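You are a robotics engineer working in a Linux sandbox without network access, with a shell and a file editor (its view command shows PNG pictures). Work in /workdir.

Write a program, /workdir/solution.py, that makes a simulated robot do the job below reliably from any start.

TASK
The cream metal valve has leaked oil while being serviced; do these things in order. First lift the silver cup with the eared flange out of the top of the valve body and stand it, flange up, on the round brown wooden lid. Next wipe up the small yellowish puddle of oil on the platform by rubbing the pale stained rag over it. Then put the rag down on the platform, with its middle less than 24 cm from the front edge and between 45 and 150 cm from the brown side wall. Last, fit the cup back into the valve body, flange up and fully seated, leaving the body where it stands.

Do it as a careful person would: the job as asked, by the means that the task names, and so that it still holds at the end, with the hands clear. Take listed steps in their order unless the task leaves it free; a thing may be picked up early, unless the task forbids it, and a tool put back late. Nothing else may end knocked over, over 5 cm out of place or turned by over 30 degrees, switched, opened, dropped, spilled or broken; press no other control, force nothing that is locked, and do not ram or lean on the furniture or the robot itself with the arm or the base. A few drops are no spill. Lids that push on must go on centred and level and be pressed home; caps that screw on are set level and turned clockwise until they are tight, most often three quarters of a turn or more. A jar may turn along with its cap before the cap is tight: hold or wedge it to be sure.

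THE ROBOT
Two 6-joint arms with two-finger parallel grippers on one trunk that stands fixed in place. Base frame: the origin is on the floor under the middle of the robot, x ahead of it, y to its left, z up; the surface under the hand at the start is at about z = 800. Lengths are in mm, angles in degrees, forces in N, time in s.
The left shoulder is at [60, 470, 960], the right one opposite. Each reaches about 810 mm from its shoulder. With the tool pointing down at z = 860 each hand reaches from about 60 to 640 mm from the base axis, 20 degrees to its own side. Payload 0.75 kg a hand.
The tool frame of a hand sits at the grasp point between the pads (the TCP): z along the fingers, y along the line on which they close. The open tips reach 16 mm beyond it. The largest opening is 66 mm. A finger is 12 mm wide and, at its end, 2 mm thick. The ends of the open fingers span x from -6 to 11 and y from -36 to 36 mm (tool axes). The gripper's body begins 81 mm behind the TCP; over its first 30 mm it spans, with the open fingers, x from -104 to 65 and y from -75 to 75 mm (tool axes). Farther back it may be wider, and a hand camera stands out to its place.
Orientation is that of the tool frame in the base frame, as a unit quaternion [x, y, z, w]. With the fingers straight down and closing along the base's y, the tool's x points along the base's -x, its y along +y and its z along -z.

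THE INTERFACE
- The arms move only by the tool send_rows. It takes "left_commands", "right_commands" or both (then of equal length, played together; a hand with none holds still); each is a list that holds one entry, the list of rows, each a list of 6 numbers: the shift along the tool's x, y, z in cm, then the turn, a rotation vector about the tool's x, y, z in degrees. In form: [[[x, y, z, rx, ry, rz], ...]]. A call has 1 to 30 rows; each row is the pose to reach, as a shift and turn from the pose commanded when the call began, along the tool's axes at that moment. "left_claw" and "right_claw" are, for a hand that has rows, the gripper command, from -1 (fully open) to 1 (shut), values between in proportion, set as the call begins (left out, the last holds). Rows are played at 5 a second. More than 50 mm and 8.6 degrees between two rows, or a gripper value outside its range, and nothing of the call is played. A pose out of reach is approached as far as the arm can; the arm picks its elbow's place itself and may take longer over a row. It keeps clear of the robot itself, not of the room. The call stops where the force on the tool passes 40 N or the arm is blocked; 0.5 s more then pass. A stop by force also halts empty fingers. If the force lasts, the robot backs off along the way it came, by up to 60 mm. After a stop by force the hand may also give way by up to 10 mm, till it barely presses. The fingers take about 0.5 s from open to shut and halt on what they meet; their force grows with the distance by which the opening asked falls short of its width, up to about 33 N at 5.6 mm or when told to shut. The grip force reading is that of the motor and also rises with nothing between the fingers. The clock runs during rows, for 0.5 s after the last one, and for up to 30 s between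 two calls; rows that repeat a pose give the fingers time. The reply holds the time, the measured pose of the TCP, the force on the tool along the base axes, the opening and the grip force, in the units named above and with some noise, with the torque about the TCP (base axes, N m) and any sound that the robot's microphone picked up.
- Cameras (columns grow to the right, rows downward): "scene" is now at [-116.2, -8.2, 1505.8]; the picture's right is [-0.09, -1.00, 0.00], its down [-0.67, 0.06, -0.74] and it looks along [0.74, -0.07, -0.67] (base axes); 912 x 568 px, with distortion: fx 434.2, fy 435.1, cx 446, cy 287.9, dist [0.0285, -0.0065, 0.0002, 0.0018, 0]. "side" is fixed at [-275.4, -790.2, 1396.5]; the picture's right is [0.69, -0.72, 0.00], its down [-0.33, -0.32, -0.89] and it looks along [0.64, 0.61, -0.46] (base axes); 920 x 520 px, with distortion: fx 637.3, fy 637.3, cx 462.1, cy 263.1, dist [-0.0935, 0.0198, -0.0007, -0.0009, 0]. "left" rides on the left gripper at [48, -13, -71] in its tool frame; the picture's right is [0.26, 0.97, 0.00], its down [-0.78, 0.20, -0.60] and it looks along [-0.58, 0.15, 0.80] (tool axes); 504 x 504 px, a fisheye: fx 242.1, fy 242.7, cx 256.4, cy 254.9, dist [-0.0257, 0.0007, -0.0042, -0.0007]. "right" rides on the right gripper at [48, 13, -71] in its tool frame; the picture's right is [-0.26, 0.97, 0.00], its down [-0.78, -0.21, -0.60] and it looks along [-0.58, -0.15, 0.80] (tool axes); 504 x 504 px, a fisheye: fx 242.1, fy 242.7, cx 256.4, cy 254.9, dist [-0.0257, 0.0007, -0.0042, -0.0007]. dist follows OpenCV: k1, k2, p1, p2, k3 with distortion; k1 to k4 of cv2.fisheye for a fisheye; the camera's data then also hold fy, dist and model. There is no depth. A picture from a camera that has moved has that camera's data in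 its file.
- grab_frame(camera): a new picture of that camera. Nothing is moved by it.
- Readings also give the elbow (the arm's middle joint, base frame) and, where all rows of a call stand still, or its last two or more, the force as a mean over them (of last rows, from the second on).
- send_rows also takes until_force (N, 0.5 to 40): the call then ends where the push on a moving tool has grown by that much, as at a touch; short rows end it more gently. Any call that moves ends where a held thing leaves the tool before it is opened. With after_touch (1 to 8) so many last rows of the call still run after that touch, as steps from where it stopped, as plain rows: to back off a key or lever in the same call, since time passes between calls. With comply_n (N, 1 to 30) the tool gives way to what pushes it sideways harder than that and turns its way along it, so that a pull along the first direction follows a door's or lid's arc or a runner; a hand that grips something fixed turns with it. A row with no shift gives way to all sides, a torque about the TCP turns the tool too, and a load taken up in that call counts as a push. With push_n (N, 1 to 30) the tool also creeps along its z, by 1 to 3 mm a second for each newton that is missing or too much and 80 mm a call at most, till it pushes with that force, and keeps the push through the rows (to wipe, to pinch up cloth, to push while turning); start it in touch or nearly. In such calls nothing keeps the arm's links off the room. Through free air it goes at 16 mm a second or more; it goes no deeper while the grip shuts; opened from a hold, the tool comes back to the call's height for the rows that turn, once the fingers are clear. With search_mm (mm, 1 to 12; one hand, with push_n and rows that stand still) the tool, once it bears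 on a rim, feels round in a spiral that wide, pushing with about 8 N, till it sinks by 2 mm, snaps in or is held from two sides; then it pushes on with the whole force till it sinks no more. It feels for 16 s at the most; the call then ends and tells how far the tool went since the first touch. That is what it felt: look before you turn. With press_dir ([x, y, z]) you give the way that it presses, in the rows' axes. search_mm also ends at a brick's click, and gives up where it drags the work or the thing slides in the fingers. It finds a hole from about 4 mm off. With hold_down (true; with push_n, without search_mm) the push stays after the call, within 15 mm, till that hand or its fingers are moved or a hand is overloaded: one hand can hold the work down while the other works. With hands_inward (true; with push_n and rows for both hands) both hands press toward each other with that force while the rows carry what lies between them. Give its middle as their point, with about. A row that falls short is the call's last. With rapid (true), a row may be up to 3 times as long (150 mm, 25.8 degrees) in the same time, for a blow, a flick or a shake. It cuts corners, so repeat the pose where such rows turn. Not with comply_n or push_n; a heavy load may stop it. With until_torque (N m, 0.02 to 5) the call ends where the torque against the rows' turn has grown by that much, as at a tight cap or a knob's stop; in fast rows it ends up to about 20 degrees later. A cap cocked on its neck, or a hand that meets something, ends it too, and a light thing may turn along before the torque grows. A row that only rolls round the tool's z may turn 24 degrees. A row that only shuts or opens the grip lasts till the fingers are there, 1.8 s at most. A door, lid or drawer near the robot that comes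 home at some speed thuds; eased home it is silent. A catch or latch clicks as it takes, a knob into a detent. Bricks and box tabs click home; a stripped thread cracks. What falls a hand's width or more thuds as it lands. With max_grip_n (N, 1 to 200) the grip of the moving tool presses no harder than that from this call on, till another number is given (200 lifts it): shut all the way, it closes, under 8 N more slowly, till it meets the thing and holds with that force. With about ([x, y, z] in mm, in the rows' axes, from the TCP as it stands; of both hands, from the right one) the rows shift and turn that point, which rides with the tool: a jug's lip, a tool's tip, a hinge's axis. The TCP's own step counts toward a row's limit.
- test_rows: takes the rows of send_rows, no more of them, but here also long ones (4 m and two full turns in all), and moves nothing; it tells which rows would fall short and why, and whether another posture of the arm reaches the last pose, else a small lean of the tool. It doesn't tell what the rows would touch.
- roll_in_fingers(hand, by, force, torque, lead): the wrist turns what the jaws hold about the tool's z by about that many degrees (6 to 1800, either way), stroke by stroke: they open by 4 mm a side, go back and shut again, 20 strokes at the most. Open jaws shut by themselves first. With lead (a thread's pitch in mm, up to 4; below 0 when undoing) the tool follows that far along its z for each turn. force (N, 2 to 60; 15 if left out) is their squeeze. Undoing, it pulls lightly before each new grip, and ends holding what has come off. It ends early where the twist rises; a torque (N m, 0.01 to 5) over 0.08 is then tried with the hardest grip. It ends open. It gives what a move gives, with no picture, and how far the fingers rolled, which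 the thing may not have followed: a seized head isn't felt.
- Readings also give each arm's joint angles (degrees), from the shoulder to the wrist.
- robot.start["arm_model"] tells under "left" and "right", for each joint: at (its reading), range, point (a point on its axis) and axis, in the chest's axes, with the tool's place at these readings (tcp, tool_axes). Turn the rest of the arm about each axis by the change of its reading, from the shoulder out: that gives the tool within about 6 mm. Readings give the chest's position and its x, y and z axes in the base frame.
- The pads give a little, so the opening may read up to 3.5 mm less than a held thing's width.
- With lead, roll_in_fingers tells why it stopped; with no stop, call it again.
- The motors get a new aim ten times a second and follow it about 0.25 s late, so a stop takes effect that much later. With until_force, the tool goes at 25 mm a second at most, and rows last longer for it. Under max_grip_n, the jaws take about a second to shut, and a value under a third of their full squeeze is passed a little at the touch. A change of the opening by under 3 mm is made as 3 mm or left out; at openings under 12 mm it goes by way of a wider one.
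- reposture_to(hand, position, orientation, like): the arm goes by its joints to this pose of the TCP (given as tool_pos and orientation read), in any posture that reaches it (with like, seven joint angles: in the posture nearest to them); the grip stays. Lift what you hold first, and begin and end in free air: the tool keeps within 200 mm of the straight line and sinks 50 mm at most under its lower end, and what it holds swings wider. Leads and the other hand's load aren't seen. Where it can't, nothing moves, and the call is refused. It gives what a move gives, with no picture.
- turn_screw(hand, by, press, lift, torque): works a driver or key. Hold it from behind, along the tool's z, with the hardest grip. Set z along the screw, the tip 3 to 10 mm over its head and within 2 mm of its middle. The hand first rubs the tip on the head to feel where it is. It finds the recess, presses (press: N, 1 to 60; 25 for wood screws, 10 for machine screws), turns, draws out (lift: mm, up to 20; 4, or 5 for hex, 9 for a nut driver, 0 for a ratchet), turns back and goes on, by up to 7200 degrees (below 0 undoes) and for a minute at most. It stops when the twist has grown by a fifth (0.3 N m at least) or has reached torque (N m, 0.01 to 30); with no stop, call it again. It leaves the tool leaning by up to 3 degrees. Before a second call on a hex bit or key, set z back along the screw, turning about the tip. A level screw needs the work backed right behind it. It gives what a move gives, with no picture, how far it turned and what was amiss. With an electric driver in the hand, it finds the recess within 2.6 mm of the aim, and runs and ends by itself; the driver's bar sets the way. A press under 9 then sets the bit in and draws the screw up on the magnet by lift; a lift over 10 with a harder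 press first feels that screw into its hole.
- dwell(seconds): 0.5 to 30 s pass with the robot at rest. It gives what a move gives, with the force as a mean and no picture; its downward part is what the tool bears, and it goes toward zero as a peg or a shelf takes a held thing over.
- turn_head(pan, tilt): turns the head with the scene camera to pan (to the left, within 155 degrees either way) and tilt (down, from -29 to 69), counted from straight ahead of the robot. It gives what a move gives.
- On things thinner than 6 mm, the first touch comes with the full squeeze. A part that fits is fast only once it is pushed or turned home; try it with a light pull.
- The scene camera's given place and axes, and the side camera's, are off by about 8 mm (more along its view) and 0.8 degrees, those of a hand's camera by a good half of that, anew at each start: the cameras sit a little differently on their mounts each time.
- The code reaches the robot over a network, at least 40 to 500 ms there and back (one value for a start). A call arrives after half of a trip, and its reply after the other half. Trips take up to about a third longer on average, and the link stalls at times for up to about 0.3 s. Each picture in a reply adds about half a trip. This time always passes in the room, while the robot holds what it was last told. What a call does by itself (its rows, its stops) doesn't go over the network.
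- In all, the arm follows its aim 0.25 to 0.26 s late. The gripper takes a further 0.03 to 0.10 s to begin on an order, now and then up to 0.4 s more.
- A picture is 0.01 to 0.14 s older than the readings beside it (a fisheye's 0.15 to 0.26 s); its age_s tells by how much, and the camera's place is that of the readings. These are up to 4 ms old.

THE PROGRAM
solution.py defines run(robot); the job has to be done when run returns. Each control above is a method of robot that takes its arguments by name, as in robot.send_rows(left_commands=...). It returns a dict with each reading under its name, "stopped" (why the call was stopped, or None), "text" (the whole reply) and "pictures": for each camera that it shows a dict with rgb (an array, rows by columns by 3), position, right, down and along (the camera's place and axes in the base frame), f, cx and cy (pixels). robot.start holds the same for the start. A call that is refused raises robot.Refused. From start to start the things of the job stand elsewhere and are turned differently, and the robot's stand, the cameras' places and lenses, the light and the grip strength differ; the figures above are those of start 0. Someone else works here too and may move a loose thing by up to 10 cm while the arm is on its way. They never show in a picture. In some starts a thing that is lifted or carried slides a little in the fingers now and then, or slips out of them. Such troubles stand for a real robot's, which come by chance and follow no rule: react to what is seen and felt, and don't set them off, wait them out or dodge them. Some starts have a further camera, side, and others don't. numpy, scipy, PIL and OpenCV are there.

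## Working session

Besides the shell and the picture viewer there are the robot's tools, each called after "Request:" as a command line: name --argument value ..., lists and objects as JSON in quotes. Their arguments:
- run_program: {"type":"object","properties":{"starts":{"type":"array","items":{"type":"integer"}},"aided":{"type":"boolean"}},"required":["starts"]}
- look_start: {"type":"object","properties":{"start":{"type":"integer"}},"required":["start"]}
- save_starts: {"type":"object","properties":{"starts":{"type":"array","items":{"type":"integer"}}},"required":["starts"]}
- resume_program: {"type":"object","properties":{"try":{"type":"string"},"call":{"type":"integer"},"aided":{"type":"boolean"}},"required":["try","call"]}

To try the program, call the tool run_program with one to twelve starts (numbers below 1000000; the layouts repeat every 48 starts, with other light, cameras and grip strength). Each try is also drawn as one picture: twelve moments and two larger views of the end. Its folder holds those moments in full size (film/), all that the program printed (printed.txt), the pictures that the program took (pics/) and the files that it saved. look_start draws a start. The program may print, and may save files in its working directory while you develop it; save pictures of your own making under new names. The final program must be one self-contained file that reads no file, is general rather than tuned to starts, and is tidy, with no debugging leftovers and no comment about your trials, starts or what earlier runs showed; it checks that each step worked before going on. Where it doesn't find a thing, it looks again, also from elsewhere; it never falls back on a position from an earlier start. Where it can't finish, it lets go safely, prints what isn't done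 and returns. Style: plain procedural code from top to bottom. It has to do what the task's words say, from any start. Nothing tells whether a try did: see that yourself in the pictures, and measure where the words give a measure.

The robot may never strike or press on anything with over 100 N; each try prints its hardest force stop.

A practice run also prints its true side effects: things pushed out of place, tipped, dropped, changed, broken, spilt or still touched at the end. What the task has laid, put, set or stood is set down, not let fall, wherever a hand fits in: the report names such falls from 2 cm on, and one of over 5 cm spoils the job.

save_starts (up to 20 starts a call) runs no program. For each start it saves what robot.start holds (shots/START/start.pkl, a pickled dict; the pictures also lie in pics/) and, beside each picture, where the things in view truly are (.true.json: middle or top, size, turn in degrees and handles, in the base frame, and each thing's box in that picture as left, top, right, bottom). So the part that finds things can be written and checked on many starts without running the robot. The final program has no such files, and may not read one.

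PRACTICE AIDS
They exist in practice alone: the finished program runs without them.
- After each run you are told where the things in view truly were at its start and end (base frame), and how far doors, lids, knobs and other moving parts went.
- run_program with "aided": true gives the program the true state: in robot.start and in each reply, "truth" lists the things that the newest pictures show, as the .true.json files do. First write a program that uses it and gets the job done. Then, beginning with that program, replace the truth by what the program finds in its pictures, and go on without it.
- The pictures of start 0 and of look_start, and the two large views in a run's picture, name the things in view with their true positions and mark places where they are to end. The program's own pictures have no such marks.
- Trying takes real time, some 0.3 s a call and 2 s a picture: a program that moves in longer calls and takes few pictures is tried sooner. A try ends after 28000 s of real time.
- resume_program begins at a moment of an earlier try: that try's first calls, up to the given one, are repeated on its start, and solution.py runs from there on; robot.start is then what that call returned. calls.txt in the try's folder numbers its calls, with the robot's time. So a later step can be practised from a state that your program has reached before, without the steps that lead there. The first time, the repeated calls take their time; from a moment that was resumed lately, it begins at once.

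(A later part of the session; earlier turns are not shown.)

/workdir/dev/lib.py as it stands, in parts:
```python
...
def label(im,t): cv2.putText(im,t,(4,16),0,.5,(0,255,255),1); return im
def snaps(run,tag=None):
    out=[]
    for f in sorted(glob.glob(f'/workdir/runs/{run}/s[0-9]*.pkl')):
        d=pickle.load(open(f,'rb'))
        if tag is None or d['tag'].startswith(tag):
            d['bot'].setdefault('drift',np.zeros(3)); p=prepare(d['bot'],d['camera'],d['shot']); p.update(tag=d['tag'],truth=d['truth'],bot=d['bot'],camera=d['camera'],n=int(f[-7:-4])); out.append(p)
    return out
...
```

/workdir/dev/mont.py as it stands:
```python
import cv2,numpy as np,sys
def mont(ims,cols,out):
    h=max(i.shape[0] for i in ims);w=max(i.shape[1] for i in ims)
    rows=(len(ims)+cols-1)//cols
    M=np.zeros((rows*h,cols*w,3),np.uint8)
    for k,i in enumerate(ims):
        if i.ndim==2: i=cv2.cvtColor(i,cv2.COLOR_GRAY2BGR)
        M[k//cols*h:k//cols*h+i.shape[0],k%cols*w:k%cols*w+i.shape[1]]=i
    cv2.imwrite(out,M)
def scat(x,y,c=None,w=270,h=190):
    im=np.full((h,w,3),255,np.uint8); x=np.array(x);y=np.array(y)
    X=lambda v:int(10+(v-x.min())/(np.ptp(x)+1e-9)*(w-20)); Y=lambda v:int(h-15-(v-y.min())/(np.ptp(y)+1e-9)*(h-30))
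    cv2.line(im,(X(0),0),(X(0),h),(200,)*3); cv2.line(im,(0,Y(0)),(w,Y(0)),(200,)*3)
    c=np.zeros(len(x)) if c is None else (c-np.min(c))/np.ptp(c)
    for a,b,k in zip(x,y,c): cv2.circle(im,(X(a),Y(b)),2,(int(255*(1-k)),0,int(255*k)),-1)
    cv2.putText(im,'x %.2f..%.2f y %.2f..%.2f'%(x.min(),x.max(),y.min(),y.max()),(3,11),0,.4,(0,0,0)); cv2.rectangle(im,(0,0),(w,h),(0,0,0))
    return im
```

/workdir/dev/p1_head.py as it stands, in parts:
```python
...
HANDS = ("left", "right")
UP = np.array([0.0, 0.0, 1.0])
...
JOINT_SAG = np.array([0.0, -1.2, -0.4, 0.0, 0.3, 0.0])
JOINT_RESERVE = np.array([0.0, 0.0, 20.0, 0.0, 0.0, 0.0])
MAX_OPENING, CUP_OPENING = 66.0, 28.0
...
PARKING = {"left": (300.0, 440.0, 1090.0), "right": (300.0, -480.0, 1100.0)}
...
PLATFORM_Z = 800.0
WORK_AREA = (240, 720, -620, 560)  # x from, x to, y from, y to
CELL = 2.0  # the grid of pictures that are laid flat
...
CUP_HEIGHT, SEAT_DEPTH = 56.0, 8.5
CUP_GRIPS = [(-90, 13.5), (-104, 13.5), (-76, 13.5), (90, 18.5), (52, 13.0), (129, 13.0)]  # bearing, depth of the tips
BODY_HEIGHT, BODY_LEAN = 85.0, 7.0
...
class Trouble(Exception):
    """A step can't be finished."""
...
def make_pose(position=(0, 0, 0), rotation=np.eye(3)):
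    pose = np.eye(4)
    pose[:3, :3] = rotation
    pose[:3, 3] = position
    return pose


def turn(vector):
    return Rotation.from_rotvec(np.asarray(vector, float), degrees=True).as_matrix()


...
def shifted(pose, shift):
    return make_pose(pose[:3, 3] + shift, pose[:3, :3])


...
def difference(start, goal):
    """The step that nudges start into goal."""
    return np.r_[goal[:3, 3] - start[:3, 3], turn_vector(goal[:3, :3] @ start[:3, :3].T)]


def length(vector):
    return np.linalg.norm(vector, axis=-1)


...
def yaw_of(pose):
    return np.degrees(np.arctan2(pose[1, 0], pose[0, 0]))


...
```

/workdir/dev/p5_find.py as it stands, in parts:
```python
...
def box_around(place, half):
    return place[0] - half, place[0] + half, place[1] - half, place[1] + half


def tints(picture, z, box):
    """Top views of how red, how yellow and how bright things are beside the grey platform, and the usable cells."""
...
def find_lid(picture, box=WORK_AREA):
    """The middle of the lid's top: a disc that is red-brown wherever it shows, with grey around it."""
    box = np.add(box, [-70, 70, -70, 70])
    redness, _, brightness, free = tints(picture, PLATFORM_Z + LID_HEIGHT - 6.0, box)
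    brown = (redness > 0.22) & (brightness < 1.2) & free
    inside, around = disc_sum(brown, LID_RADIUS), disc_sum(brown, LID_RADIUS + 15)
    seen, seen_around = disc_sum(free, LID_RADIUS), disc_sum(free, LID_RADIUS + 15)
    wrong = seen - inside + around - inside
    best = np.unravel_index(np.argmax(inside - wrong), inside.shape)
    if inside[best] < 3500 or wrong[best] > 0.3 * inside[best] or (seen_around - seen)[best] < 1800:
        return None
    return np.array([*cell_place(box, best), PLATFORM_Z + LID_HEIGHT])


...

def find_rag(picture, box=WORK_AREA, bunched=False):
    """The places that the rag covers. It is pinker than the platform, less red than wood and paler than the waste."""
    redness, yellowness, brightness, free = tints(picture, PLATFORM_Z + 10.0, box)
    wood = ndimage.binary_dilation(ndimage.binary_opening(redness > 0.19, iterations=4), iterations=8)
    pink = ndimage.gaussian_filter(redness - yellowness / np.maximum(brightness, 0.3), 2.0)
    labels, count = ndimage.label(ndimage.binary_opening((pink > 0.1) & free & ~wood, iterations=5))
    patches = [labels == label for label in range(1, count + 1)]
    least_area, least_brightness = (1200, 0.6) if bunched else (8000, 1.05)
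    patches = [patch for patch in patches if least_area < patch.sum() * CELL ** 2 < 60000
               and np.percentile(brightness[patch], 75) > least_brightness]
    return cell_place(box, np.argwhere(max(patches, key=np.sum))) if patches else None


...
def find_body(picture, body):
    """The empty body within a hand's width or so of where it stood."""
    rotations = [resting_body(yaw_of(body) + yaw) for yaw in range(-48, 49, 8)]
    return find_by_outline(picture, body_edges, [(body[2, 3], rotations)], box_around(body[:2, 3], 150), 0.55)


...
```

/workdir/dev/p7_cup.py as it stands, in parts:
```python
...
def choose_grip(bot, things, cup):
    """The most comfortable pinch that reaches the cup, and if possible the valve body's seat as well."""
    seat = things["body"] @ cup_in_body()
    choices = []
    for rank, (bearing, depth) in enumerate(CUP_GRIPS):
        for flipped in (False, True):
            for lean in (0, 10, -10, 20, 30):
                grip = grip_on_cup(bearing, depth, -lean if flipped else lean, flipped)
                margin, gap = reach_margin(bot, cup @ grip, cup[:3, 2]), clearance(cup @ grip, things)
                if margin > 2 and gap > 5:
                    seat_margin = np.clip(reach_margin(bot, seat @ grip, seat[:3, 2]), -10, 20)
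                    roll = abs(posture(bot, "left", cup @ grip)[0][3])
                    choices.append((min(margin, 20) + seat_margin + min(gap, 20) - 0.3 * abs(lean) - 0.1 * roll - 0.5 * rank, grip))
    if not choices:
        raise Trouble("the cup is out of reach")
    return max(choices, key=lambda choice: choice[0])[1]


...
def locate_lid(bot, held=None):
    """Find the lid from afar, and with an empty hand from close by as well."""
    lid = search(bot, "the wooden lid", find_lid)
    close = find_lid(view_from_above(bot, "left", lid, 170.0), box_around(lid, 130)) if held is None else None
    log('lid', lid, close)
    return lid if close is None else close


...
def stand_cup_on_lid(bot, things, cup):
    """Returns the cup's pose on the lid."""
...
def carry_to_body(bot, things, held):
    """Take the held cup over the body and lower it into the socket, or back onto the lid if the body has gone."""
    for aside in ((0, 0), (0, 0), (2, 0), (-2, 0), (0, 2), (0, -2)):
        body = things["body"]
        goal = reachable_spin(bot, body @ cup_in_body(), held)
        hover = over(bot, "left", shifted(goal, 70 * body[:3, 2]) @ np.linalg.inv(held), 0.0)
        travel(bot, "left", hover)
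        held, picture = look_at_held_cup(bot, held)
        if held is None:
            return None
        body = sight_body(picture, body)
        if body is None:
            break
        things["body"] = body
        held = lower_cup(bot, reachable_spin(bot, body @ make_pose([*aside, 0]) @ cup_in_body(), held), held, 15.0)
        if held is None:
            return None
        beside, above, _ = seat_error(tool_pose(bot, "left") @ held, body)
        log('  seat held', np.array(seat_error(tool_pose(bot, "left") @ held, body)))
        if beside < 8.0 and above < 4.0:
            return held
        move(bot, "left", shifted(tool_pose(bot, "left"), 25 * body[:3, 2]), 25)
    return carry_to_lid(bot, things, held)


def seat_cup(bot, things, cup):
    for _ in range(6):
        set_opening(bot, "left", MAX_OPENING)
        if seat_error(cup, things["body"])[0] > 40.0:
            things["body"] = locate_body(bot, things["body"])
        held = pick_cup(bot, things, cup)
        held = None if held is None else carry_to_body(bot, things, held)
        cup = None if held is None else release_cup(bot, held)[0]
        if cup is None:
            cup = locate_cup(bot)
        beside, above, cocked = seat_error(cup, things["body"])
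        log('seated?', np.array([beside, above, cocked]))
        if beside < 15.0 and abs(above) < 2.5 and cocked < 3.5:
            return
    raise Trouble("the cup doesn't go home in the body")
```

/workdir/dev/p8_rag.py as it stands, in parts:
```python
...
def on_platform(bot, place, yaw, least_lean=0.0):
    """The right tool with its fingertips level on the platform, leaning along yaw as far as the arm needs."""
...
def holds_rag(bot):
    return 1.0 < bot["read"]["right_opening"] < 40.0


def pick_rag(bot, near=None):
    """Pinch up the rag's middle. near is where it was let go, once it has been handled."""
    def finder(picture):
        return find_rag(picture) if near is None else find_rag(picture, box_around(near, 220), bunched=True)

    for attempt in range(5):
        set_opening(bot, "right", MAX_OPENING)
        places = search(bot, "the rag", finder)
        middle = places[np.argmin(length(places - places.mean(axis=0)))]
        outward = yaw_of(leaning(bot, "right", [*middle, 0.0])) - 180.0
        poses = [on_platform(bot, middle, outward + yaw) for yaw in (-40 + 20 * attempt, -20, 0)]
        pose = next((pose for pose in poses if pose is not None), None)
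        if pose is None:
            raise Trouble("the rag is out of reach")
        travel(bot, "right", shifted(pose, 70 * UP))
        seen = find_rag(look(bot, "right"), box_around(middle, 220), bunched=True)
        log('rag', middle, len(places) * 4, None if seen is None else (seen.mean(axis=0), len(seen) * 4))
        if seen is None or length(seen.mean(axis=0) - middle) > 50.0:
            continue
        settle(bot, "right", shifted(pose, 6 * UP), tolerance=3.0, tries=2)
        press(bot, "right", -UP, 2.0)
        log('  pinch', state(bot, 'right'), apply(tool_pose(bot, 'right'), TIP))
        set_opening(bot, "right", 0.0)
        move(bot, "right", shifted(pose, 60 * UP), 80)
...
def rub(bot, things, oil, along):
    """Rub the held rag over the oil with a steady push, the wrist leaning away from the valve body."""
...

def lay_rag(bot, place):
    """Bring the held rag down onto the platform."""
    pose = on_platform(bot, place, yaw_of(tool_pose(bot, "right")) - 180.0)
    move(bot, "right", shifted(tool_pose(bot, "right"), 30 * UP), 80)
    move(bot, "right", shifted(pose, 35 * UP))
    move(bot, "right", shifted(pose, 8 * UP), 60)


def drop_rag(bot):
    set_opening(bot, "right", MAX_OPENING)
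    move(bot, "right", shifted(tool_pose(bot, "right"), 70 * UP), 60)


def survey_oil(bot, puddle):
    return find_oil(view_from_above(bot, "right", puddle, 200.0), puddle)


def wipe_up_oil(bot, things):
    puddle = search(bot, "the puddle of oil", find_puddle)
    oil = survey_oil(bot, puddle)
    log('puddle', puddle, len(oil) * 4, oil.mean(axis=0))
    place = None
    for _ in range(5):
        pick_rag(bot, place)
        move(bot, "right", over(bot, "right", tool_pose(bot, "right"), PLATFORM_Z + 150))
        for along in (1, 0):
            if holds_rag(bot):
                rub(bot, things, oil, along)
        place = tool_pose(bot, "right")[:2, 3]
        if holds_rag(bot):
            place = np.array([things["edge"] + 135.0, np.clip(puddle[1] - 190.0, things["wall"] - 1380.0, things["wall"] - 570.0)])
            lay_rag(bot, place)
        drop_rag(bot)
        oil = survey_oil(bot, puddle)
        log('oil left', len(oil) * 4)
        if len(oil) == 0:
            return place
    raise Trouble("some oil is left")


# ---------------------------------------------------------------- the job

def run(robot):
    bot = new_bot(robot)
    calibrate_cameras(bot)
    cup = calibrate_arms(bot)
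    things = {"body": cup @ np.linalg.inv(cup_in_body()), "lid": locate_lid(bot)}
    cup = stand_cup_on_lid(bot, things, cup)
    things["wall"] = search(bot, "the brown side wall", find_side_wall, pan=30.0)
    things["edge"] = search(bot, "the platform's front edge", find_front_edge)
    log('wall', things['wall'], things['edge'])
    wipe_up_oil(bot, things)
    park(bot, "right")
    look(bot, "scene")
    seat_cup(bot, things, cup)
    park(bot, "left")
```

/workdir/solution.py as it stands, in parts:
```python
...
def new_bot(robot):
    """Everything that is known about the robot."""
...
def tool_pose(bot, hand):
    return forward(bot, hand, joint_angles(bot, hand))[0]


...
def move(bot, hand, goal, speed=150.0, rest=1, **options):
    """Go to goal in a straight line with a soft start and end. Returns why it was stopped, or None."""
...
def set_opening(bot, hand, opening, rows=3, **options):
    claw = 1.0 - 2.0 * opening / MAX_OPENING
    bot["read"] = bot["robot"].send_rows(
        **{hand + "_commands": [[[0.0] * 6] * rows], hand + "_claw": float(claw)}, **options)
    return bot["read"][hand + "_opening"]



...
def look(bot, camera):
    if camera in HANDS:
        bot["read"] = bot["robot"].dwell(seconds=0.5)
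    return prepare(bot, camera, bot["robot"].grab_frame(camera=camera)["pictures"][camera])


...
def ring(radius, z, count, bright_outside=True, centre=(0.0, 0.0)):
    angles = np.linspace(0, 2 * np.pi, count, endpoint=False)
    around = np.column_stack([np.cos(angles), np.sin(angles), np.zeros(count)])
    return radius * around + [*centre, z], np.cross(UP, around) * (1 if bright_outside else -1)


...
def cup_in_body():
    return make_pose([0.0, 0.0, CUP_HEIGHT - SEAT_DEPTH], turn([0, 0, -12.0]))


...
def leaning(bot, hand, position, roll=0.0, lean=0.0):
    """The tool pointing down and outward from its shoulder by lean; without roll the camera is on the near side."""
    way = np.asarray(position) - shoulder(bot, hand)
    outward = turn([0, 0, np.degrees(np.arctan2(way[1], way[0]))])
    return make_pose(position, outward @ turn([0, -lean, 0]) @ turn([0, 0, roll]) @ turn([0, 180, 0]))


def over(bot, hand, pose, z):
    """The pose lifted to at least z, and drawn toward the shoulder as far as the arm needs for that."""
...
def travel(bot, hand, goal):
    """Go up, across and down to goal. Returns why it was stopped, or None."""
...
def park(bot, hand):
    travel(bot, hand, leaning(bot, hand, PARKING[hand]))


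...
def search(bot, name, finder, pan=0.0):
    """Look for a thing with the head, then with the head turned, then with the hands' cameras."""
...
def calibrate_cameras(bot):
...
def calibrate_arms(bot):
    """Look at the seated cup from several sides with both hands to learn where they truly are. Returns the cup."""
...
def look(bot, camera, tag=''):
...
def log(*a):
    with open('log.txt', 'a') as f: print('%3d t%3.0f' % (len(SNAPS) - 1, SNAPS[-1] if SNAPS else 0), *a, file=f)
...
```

View /workdir/runs/014_start0/film.png

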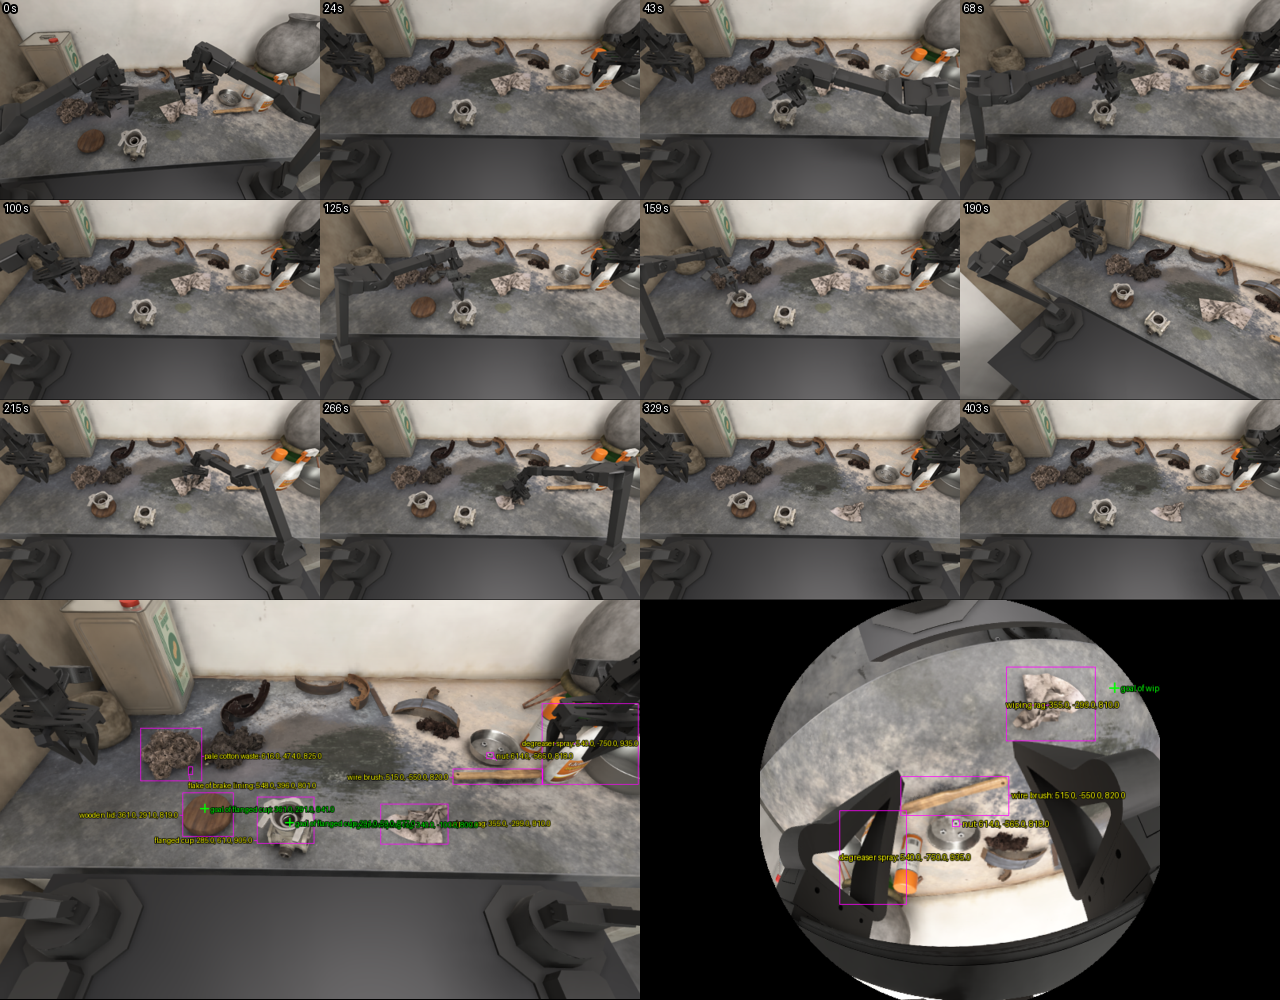

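```bash
cd /workdir; ls -l --time-style=full-iso runs/014_start0/ runs/014_start0/pics/*.png | awk '{print substr($7,1,8),$9}' | sed 's/runs.*pics.//' | tr '\n' ' '; cd dev; cat > t3.py <<'E'
from lib import *
S=snaps('014_start0')
mont([label(cv2.resize(S[i]['rgb'][:,:,::-1],(440,440)),'%d %s'%(i,S[i]['tag'])) for i in (14,18,19,25,28,30,31,32,38,39,40,41)],4,'m.png')
E
python3 t3.py
```

```text
00:00:00 000_left.png 00:00:00 000_right.png 00:00:00 000_scene.png 00:00:00 000_side.png 00:00:00 005_left.png 00:00:00 009_left.png 00:00:00 014_right.png 00:00:00 017_right.png 00:00:00 020_scene.png 00:00:00 024_right.png 00:00:00 028_right.png 00:00:00 033_right.png 00:00:00 037_right.png 00:00:00 044_left.png 00:00:00 048_left.png 00:00:00 053_left.png 00:00:00 057_left.png 00:00:00 062_scene.png 00:00:00 065_left.png 00:00:00 073_left.png 00:00:00 077_left.png 00:00:00 085_left.png 00:00:00 094_left.png 00:00:00 100_left.png 00:00:00 105_left.png 00:00:00 112_left.png 00:00:00 117_left.png 00:00:00 121_left.png 00:00:00 126_left.png 00:00:00 132_scene.png 00:00:00 134_scene.png 00:00:00 136_scene.png 00:00:00 139_right.png 00:00:00 143_scene.png 00:00:00 147_right.png 00:00:00 188_right.png 00:00:00 190_scene.png 00:00:00 195_left.png 00:00:00 201_left.png 00:00:00 204_left.png 00:00:00 209_left.png 00:00:00 215_left.png 00:00:00 221_left.png 00:00:00 228_left.png 00:00:00 233_left.png 00:00:00 237_left.png       00:00:00 calls.txt 10:11:03 film 00:00:00 film.png 10:10:38 log.txt 10:10:37 pics 09:50:18 printed.txt 09:50:27 s000.pkl 09:50:31 s001.pkl 09:50:41 s002.pkl 09:50:44 s003.pkl 09:50:47 s004.pkl 09:50:55 s005.pkl 09:51:01 s006.pkl 09:51:11 s007.pkl 09:51:20 s008.pkl 09:51:37 s009.pkl 09:51:45 s010.pkl 09:51:57 s011.pkl 09:52:05 s012.pkl 09:52:18 s013.pkl 09:52:23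 s014.pkl 09:52:35 s015.pkl 09:52:40 s016.pkl 09:52:48 s017.pkl 09:53:01 s018.pkl 09:53:12 s019.pkl 09:53:20 s020.pkl 09:53:32 s021.pkl 09:53:39 s022.pkl 09:53:49 s023.pkl 09:54:00 s024.pkl 09:54:20 s025.pkl 09:54:24 s026.pkl 09:54:28 s027.pkl 09:54:37 s028.pkl 09:54:49 s029.pkl 09:55:02 s030.pkl 10:09:15 s031.pkl 10:09:20 s032.pkl 10:09:28 s033.pkl 10:09:44 s034.pkl 10:09:50 s035.pkl 10:09:57 s036.pkl 10:10:06 s037.pkl 10:10:15 s038.pkl 10:10:26 s039.pkl 10:10:32 s040.pkl 10:10:37 s041.pkl 09:50:17 solution.py 
```

View /workdir/dev/m.png

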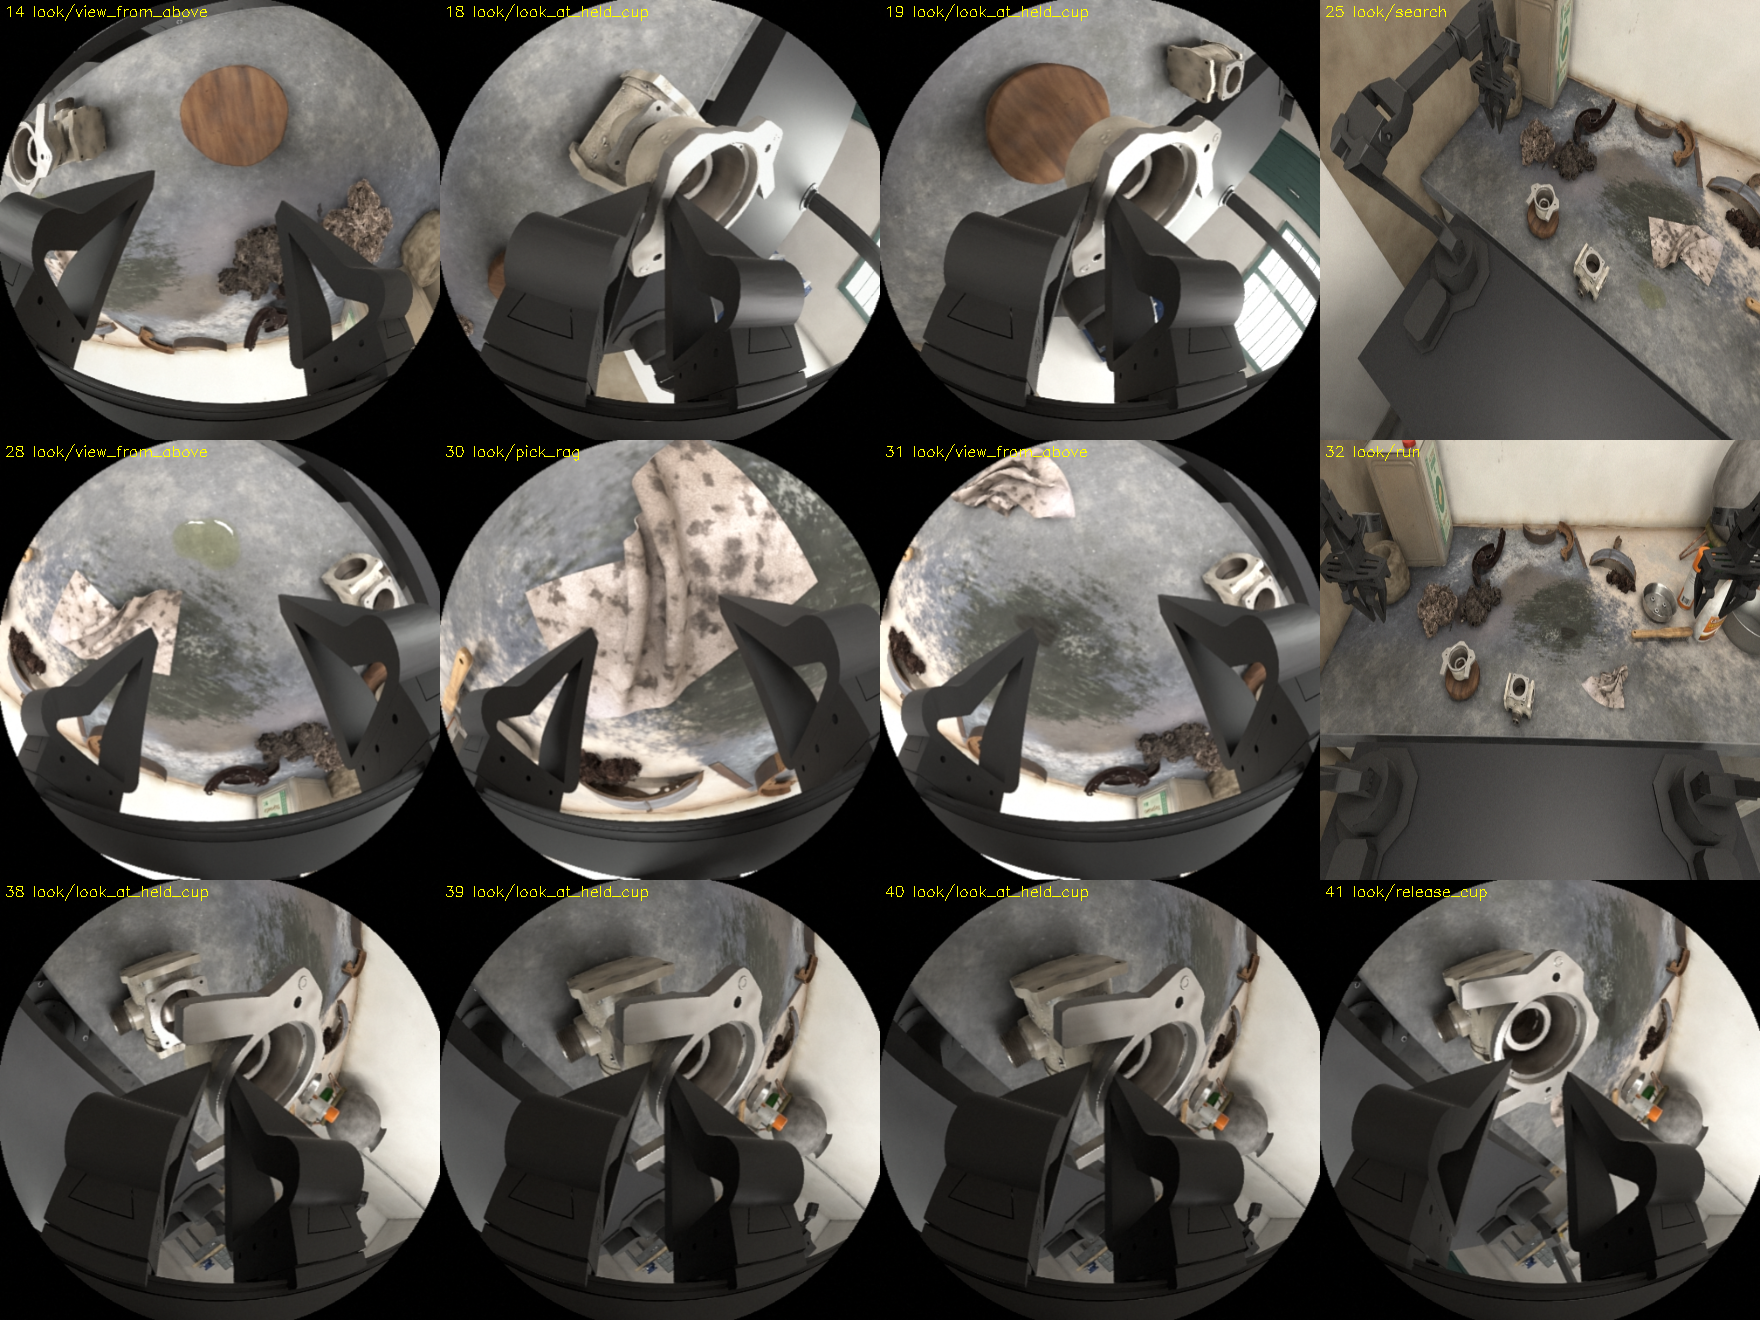

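```bash
cd /workdir/dev; cat > t3.py <<'E'
from lib import *
S=snaps('014_start0'); ims=[]
g=lambda a:np.clip(a,0,255).astype(np.uint8)[::-1,::-1]
for i in (13,14,19,24):
    r,y,b,f=tints(S[i],832,box_around((360,290),200)); m=(r>.12)&f; m[140:]=0; print(i,np.percentile(r[m],[5,25,50,95]),np.percentile(b[m],[5,50,95])); ims.append(cv2.resize(g(r*600*f+30),(400,400)))
r,y,b,f=tints(S[25],800,(200,600,500,1300)); ims+=[g(r*1000+60),g(b*120)]
for i in (28,31):
    r,y,b,f=tints(S[i],800,box_around((370,-150),100)); ims+=[cv2.resize(g(y*800+60),(400,400))]
mont(ims,4,'m.png')
E
python3 t3.py
```

```text
13 [0.18 0.29 0.31 0.35] [0.52 0.71 0.79]
14 [0.17 0.23 0.25 0.28] [0.71 0.8  0.93]
19 [0.17 0.25 0.27 0.29] [0.51 0.68 0.91]
24 [0.13 0.22 0.27 0.32] [0.28 0.45 0.79]
```

View /workdir/dev/m.png

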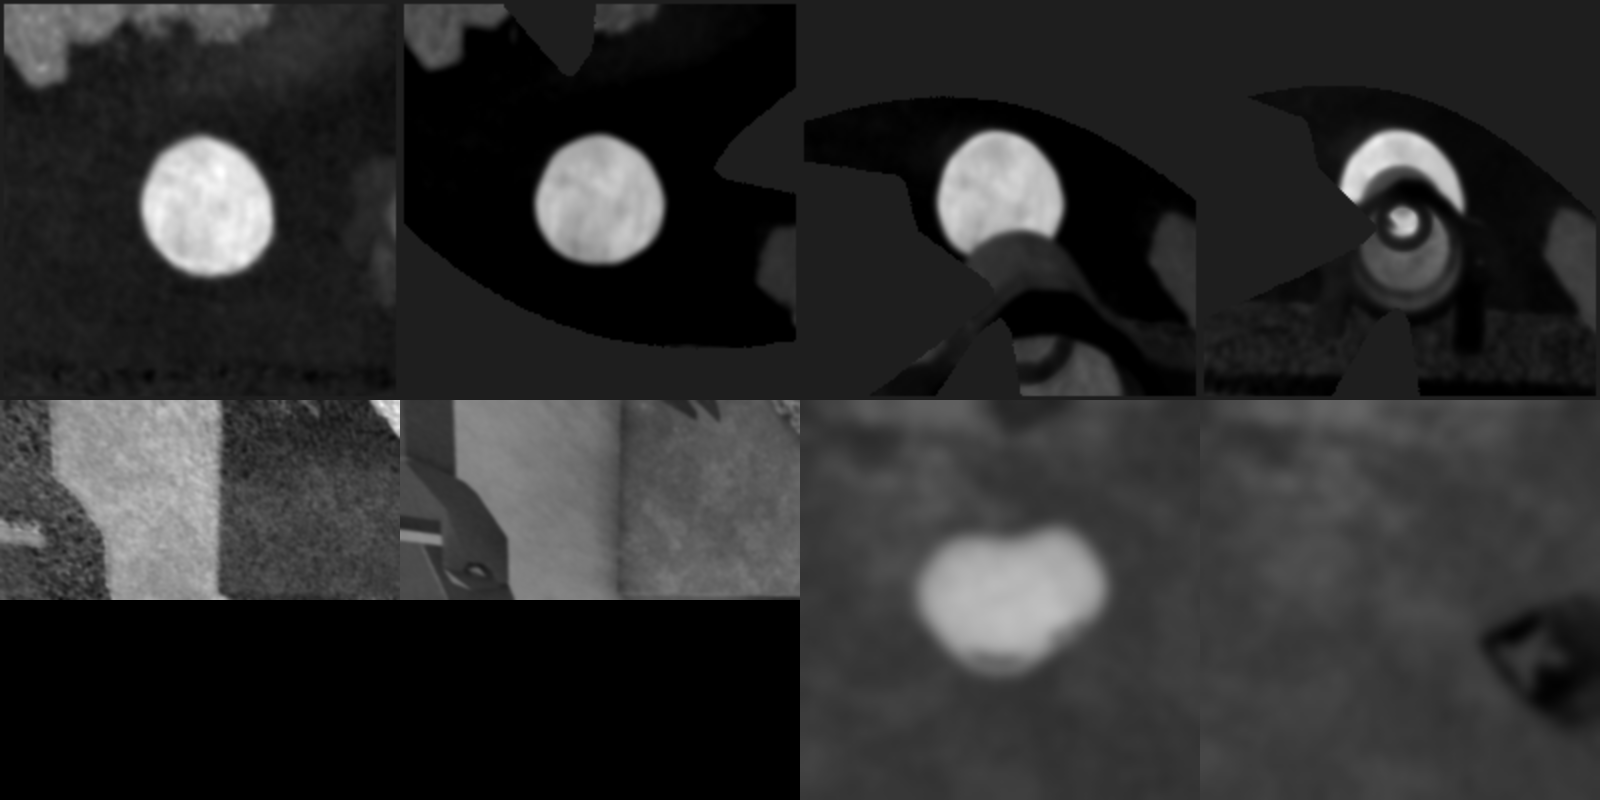

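```bash
cd /workdir/dev; cat > ed.py <<'E'
def rep(f,*pairs):
    s=open(f).read()
    for a,b in zip(pairs[::2],pairs[1::2]):
        assert s.count(a)==1,(f,a,s.count(a))
        s=s.replace(a,b)
    open(f,'w').write(s)
def fn(f,name,new):
    import re
    s=open(f).read(); a=s.index('def %s('%name); m=re.search(r'\n\n\n',s[a:]); b=a+m.end() if m else len(s)
    open(f,'w').write(s[:a]+(new.strip('\n')+'\n\n\n' if new else '')+s[b:])
E
python3 - <<'E'
from ed import *
rep('p5_find.py','brown = (redness > 0.22) & (brightness < 1.2) & free','brown = np.clip((redness - 0.16) / 0.03, 0, 1) * ((brightness < 1.2) & free)')
rep('p1_head.py','[0.0, 0.0, 20.0, 0.0, 0.0, 0.0]','[0.0, 0.0, 20.0, 0.0, 115.0, 0.0]',
 '[(-90, 13.5), (-104, 13.5), (-76, 13.5), (90, 18.5), (52, 13.0), (129, 13.0)]','[(90, 18.5), (52, 13.0), (129, 13.0), (-90, 13.5), (-104, 13.5), (-76, 13.5)]')
fn('p7_cup.py','press','''
def press(bot, hand, direction, force):
    """Let the hand creep along a direction of the base frame until it bears on something, for 15 mm or so at most."""
    start = tool_pose(bot, hand)
    way = [float(value) for value in start[:3, :3].T @ direction]
    gone = 0.0
    for count in range(4):
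        bot["read"] = bot["robot"].send_rows(**{hand + "_commands": [[[0.0] * 6] * 5]}, push_n=force, press_dir=way)
        before, gone = gone, difference(start, tool_pose(bot, hand))[:3] @ direction
        if count > 0 and gone - before < 0.6 or gone > 15.0:
            break
''')
rep('p7_cup.py','abs(above) < 2.5 and cocked < 3.5','abs(above) < 4.5 and cocked < 5.0','above < 4.0','above < 5.0','- 0.5 * rank','- rank')
fn('p8_rag.py','lay_rag','''
def lay_rag(bot, place):
    """Bring the held rag down onto the platform."""
    pose = on_platform(bot, place, yaw_of(tool_pose(bot, "right")) - 180.0)
    move(bot, "right", over(bot, "right", tool_pose(bot, "right"), PLATFORM_Z + 110), rest=0)
    move(bot, "right", shifted(pose, 100 * UP), rest=0)
    move(bot, "right", shifted(pose, 8 * UP), 100)
''')
fn('p8_rag.py','wipe_up_oil','''
def wipe_up_oil(bot, things, spot):
    """Wipe, lay the rag down at spot and look, until no oil shows. Returns whether none does, and where the rag is."""
    puddle, near = things["puddle"], None
    oil = survey_oil(bot, puddle)
    log('puddle', puddle, len(oil) * 4, oil.mean(axis=0))
    if len(oil) * CELL ** 2 < 2500:
        oil = ring(45.0, 0.0, 12, centre=puddle[:2])[0][:, :2]
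    for _ in range(5):
        body = search(bot, "the valve body", lambda picture: find_body(picture, things["body"]))
        if length(difference(body, things["body"])[:2]) > 12.0:
            things["body"] = body
        pick_rag(bot, near)
        move(bot, "right", over(bot, "right", tool_pose(bot, "right"), PLATFORM_Z + 150), rest=0)
        for along in (1, 0):
            if holds_rag(bot):
                rub(bot, things, oil, along)
        if holds_rag(bot):
            lay_rag(bot, spot)
        near, kept = tool_pose(bot, "right")[:2, 3], holds_rag(bot)
        release_rag(bot)
        if kept:
            oil = survey_oil(bot, puddle)
            log('oil left', len(oil) * 4)
        if len(oil) == 0:
            break
    return len(oil) == 0, near


def leave_rag(bot, things, spot, near):
    """See to it that the rag's middle lies well within the strip that is meant for it."""
    for _ in range(4):
        near = search(bot, "the rag", lambda picture: find_rag(picture, near)).mean(axis=0)
        log('rag lies', near, near[0] - things["edge"], things["wall"] - near[1])
        if 60.0 < near[0] - things["edge"] < 200.0 and 520.0 < things["wall"] - near[1] < 1430.0:
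            return
        pick_rag(bot, near)
        lay_rag(bot, spot)
        release_rag(bot)
        near = spot
    raise Trouble("the rag doesn't lie where it should")
''')
rep('p8_rag.py','def drop_rag','def release_rag','''    def finder(picture):
        return find_rag(picture) if near is None else find_rag(picture, box_around(near, 220), bunched=True)

''','','search(bot, "the rag", finder)','search(bot, "the rag", lambda picture: find_rag(picture, near))','find_rag(look(bot, "right"), box_around(middle, 220), bunched=True)','find_rag(look(bot, "right"), middle)')
rep('p5_find.py','def find_rag(picture, box=WORK_AREA, bunched=False):','def find_rag(picture, near=None):','''paler than the waste."""
''','''paler than the waste.

    Given a place near it, it may also be bunched up or partly hidden.
    """
    box, least_area, least_brightness = (WORK_AREA, 8000, 1.05) if near is None else (box_around(near, 240), 1200, 0.6)
''','''    least_area, least_brightness = (1200, 0.6) if bunched else (8000, 1.05)
''','')
s=open('p8_rag.py').read(); s=s[:s.index('# ---------------------------------------------------------------- the job')]; open('p8_rag.py','w').write(s)
open('p9_job.py','w').write('''# ---------------------------------------------------------------- the job

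def let_go(bot, hand, things):
    """Set down what a hand still holds, on the freest part of the platform before it, and open the fingers."""
    if 1.0 < bot["read"][hand + "_opening"] < 22.0:
        taken = [things["body"][:2, 3], things["lid"][:2]]
        side = np.sign(PARKING[hand][1])
        spot = max(((x, side * y) for x in (330, 430) for y in range(150, 501, 50)),
                   key=lambda place: length(np.subtract(taken, place)).min())
        tool = tool_pose(bot, hand)
        swing = yaw_of(leaning(bot, hand, [*spot, 0.0])) - yaw_of(leaning(bot, hand, tool[:3, 3]))
        height = CUP_HEIGHT + 10.0 if hand == "left" else 30.0
        travel(bot, hand, make_pose([*spot, PLATFORM_Z + height], turn([0, 0, swing]) @ tool[:3, :3]))
        press(bot, hand, -UP, 2.0)
        set_opening(bot, hand, CUP_OPENING if hand == "left" else MAX_OPENING)


def run(robot):
    bot, things = new_bot(robot), {}
    undone = ["standing the cup on the lid", "wiping up the oil", "putting the rag down", "fitting the cup back"]
    try:
        calibrate_cameras(bot)
        cup = calibrate_arms(bot)
        things["body"] = cup @ np.linalg.inv(cup_in_body())
        things["wall"] = search(bot, "the brown side wall", find_side_wall, pan=30.0)
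        things["edge"] = search(bot, "the platform's front edge", find_front_edge)
        things["puddle"] = search(bot, "the puddle of oil", find_puddle)
        things["lid"] = locate_lid(bot)
        log('wall', things['wall'], things['edge'], things['puddle'])

        cup = stand_cup_on_lid(bot, things, cup)
        undone.remove("standing the cup on the lid")

        from_wall = np.clip(things["wall"] - things["puddle"][1] + 230.0, 600.0, 1350.0)
        spot = np.array([things["edge"] + 135.0, things["wall"] - from_wall])
        clean, rag = wipe_up_oil(bot, things, spot)
        if clean:
            undone.remove("wiping up the oil")
        leave_rag(bot, things, spot, rag)
        undone.remove("putting the rag down")

        seat_cup(bot, things, cup)
        undone.remove("fitting the cup back")
    except (Trouble, robot.Refused) as trouble:
        print("Stopped:", trouble)
    for hand in HANDS:
        try:
            let_go(bot, hand, things)
            park(bot, hand)
        except robot.Refused as refusal:
            print("The", hand, "hand can't be taken away:", refusal)
    print("Not done: " + ", ".join(undone) + "." if undone else "All done.")
''')
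E
cat > nowipe.py <<'E'
def wipe_up_oil(*a): return True, None
def leave_rag(bot, *a): park(bot, 'left')
E
./mk nowipe.py; python3 -c "import ast;ast.parse(open('../solution.py').read())"
```

```text
(no output)
```

Request:
run_program --starts '[8,19,27,2]' --aided true

```text
start 8: the program ran to its end; ended at 1227 s after 595 calls; force stops 1, the hardest at 40 N; side effects: none; picture: runs/015_start8/film.png
truly, at the start (base frame, mm): flanged cup middle [422.0, -137.0, 905.0], turned -96.0 degrees; wooden lid middle [402.0, 240.0, 819.0], turned 42.0 degrees; wiping rag middle [579.0, -328.0, 806.0], its own corners [[458.0, -244.0, 801.0], [508.0, -422.0, 801.0], [663.0, -464.0, 801.0], [610.0, -190.0, 801.0]], 78% lying open; platform front strip top [340.0, -200.0, 800.0], turned -90.0 degrees; valve body seat top [430.0, -137.0, 877.0], turned -84.0 degrees; valve body middle [422.0, -137.0, 841.0], turned -84.0 degrees; pale cotton waste middle [616.0, 374.0, 825.0]; flake of brake lining middle [548.0, 295.0, 801.0], turned -82.0 degrees; stone mortar middle [719.0, 640.0, 859.0], turned -90.0 degrees
truly, at the end (base frame, mm): flanged cup middle [422.0, -135.0, 905.0], turned -98.0 degrees; wooden lid middle [402.0, 240.0, 819.0], turned 41.0 degrees; wiping rag middle [579.0, -328.0, 806.0], its own corners [[458.0, -244.0, 801.0], [508.0, -422.0, 801.0], [663.0, -464.0, 801.0], [610.0, -190.0, 801.0]], 78% lying open; platform front strip top [340.0, -200.0, 800.0], turned -90.0 degrees; valve body seat top [428.0, -134.0, 877.0], turned -86.0 degrees; flake of brake lining middle [548.0, 295.0, 801.0], turned -82.0 degrees; wire brush middle [515.0, -650.0, 820.0], turned -86.0 degrees; pale cotton waste middle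 [616.0, 374.0, 825.0]; degreaser spray trigger middle [527.0, -816.0, 1025.0], turned to -0.0 degrees (shut 0.0, open 20.0)
truly, parts that move: degreaser spray trigger turns from 0 (shut) to 20 (open) degrees: -0 at the start, -0 to -0 on the way, -0 at the end
All done.

start 19: the program ran to its end; ended at 614 s after 270 calls; force stops 5, the hardest at 44 N; side effects: none; picture: runs/015_start19/film.png
truly, at the start (base frame, mm): flanged cup middle [444.0, -61.0, 905.0], turned 33.0 degrees; wooden lid middle [295.0, 269.0, 819.0], turned -44.0 degrees; wiping rag middle [579.0, -328.0, 806.0], its own corners [[458.0, -243.0, 801.0], [508.0, -422.0, 801.0], [663.0, -464.0, 801.0], [610.0, -190.0, 801.0]], 78% lying open; platform front strip top [340.0, -200.0, 800.0], turned -90.0 degrees; valve body seat top [439.0, -55.0, 877.0], turned 45.0 degrees; valve body middle [444.0, -61.0, 841.0], turned 45.0 degrees; oily cotton waste middle [639.0, 173.0, 819.0]; flake of brake lining middle [548.0, 296.0, 801.0], turned -82.0 degrees
truly, at the end (base frame, mm): flanged cup middle [407.0, 39.0, 842.0], turned 51.0 degrees; wooden lid middle [295.0, 269.0, 819.0], turned -44.0 degrees; wiping rag middle [579.0, -328.0, 806.0], its own corners [[458.0, -243.0, 801.0], [508.0, -422.0, 801.0], [663.0, -464.0, 801.0], [610.0, -190.0, 801.0]], 78% lying open; platform front strip top [340.0, -200.0, 800.0], turned -90.0 degrees; valve body seat top [441.0, -53.0, 877.0], turned 45.0 degrees; flake of brake lining middle [548.0, 296.0, 801.0], turned -82.0 degrees; wire brush middle [515.0, -650.0, 820.0], turned -86.0 degrees; degreaser spray trigger middle [527.0, -816.0, 1025.0], turned to -0.0 degrees (shut 0.0, open 20.0);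 pale cotton waste middle [616.0, 374.0, 825.0]
truly, parts that move: degreaser spray trigger turns from 0 (shut) to 20 (open) degrees: -0 at the start, -0 to -0 on the way, -0 at the end
Stopped: the cup can't be made out from close by
Not done: fitting the cup back.

start 27: the program ran to its end; ended at 269 s after 146 calls; force stops 0; side effects: none; picture: runs/015_start27/film.png
truly, at the start (base frame, mm): flanged cup middle [416.0, -63.0, 905.0], turned 131.0 degrees; wooden lid middle [406.0, 270.0, 819.0], turned 172.0 degrees; wiping rag middle [579.0, -328.0, 806.0], its own corners [[458.0, -243.0, 801.0], [508.0, -422.0, 801.0], [663.0, -464.0, 801.0], [610.0, -190.0, 801.0]], 78% lying open; platform front strip top [340.0, -200.0, 800.0], turned -90.0 degrees; valve body seat top [411.0, -69.0, 877.0], turned 143.0 degrees; valve body middle [416.0, -64.0, 841.0], turned 143.0 degrees; plaster chip middle [576.0, 249.0, 802.0], turned -60.0 degrees; flake of brake lining middle [548.0, 296.0, 801.0], turned -82.0 degrees; oily cotton waste middle [639.0, 173.0, 819.0]
truly, at the end (base frame, mm): flanged cup middle [416.0, -63.0, 905.0], turned 134.0 degrees; wooden lid middle [406.0, 270.0, 819.0], turned 172.0 degrees; wiping rag middle [579.0, -328.0, 806.0], its own corners [[458.0, -243.0, 801.0], [508.0, -422.0, 801.0], [663.0, -464.0, 801.0], [610.0, -190.0, 801.0]], 78% lying open; platform front strip top [340.0, -200.0, 800.0], turned -90.0 degrees; valve body seat top [411.0, -69.0, 877.0], turned 143.0 degrees; wire brush middle [515.0, -650.0, 820.0], turned -86.0 degrees; degreaser spray trigger middle [527.0, -816.0, 1025.0], turned to -0.0 degrees (shut 0.0, open 20.0); flake of brake lining middle [548.0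, 296.0, 801.0], turned -82.0 degrees; pale cotton waste middle [616.0, 374.0, 825.0]
truly, parts that move: degreaser spray trigger turns from 0 (shut) to 20 (open) degrees: -0 at the start, -0 to -0 on the way, -0 at the end
All done.

start 2: the program ran to its end; ended at 255 s after 139 calls; force stops 0; side effects: none; picture: runs/015_start2/film.png
truly, at the start (base frame, mm): flanged cup middle [316.0, 144.0, 905.0], turned -104.0 degrees; wooden lid middle [373.0, 322.0, 819.0], turned 143.0 degrees; wiping rag middle [579.0, -278.0, 806.0], its own corners [[458.0, -194.0, 801.0], [508.0, -372.0, 801.0], [663.0, -414.0, 801.0], [610.0, -140.0, 801.0]], 78% lying open; platform front strip top [340.0, -150.0, 800.0], turned -90.0 degrees; valve body seat top [324.0, 143.0, 877.0], turned -92.0 degrees; valve body middle [316.0, 144.0, 841.0], turned -92.0 degrees
truly, at the end (base frame, mm): flanged cup middle [319.0, 144.0, 905.0], turned -104.0 degrees; wooden lid middle [373.0, 322.0, 819.0], turned 143.0 degrees; wiping rag middle [579.0, -278.0, 806.0], its own corners [[458.0, -194.0, 801.0], [508.0, -372.0, 801.0], [663.0, -414.0, 801.0], [610.0, -140.0, 801.0]], 78% lying open; platform front strip top [340.0, -150.0, 800.0], turned -90.0 degrees; valve body seat top [324.0, 143.0, 877.0], turned -92.0 degrees; degreaser spray trigger middle [527.0, -766.0, 1025.0], turned to -0.0 degrees (shut 0.0, open 20.0); wire brush middle [515.0, -600.0, 820.0], turned -86.0 degrees; valve body middle [316.0, 144.0, 841.0], turned -92.0 degrees; flake of brake lining middle [548.0, 345.0, 801.0], turned -82.0 degrees; pale cotton waste middle [616.0, 424.0, 825.0]; nut middle [614.0, -615.0, 818.0], turned -50.0 degrees
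truly, parts that move: degreaser spray trigger turns from 0 (shut) to 20 (open) degrees: -0 at the start, -0 to -0 on the way, -0 at the end
All done.
```

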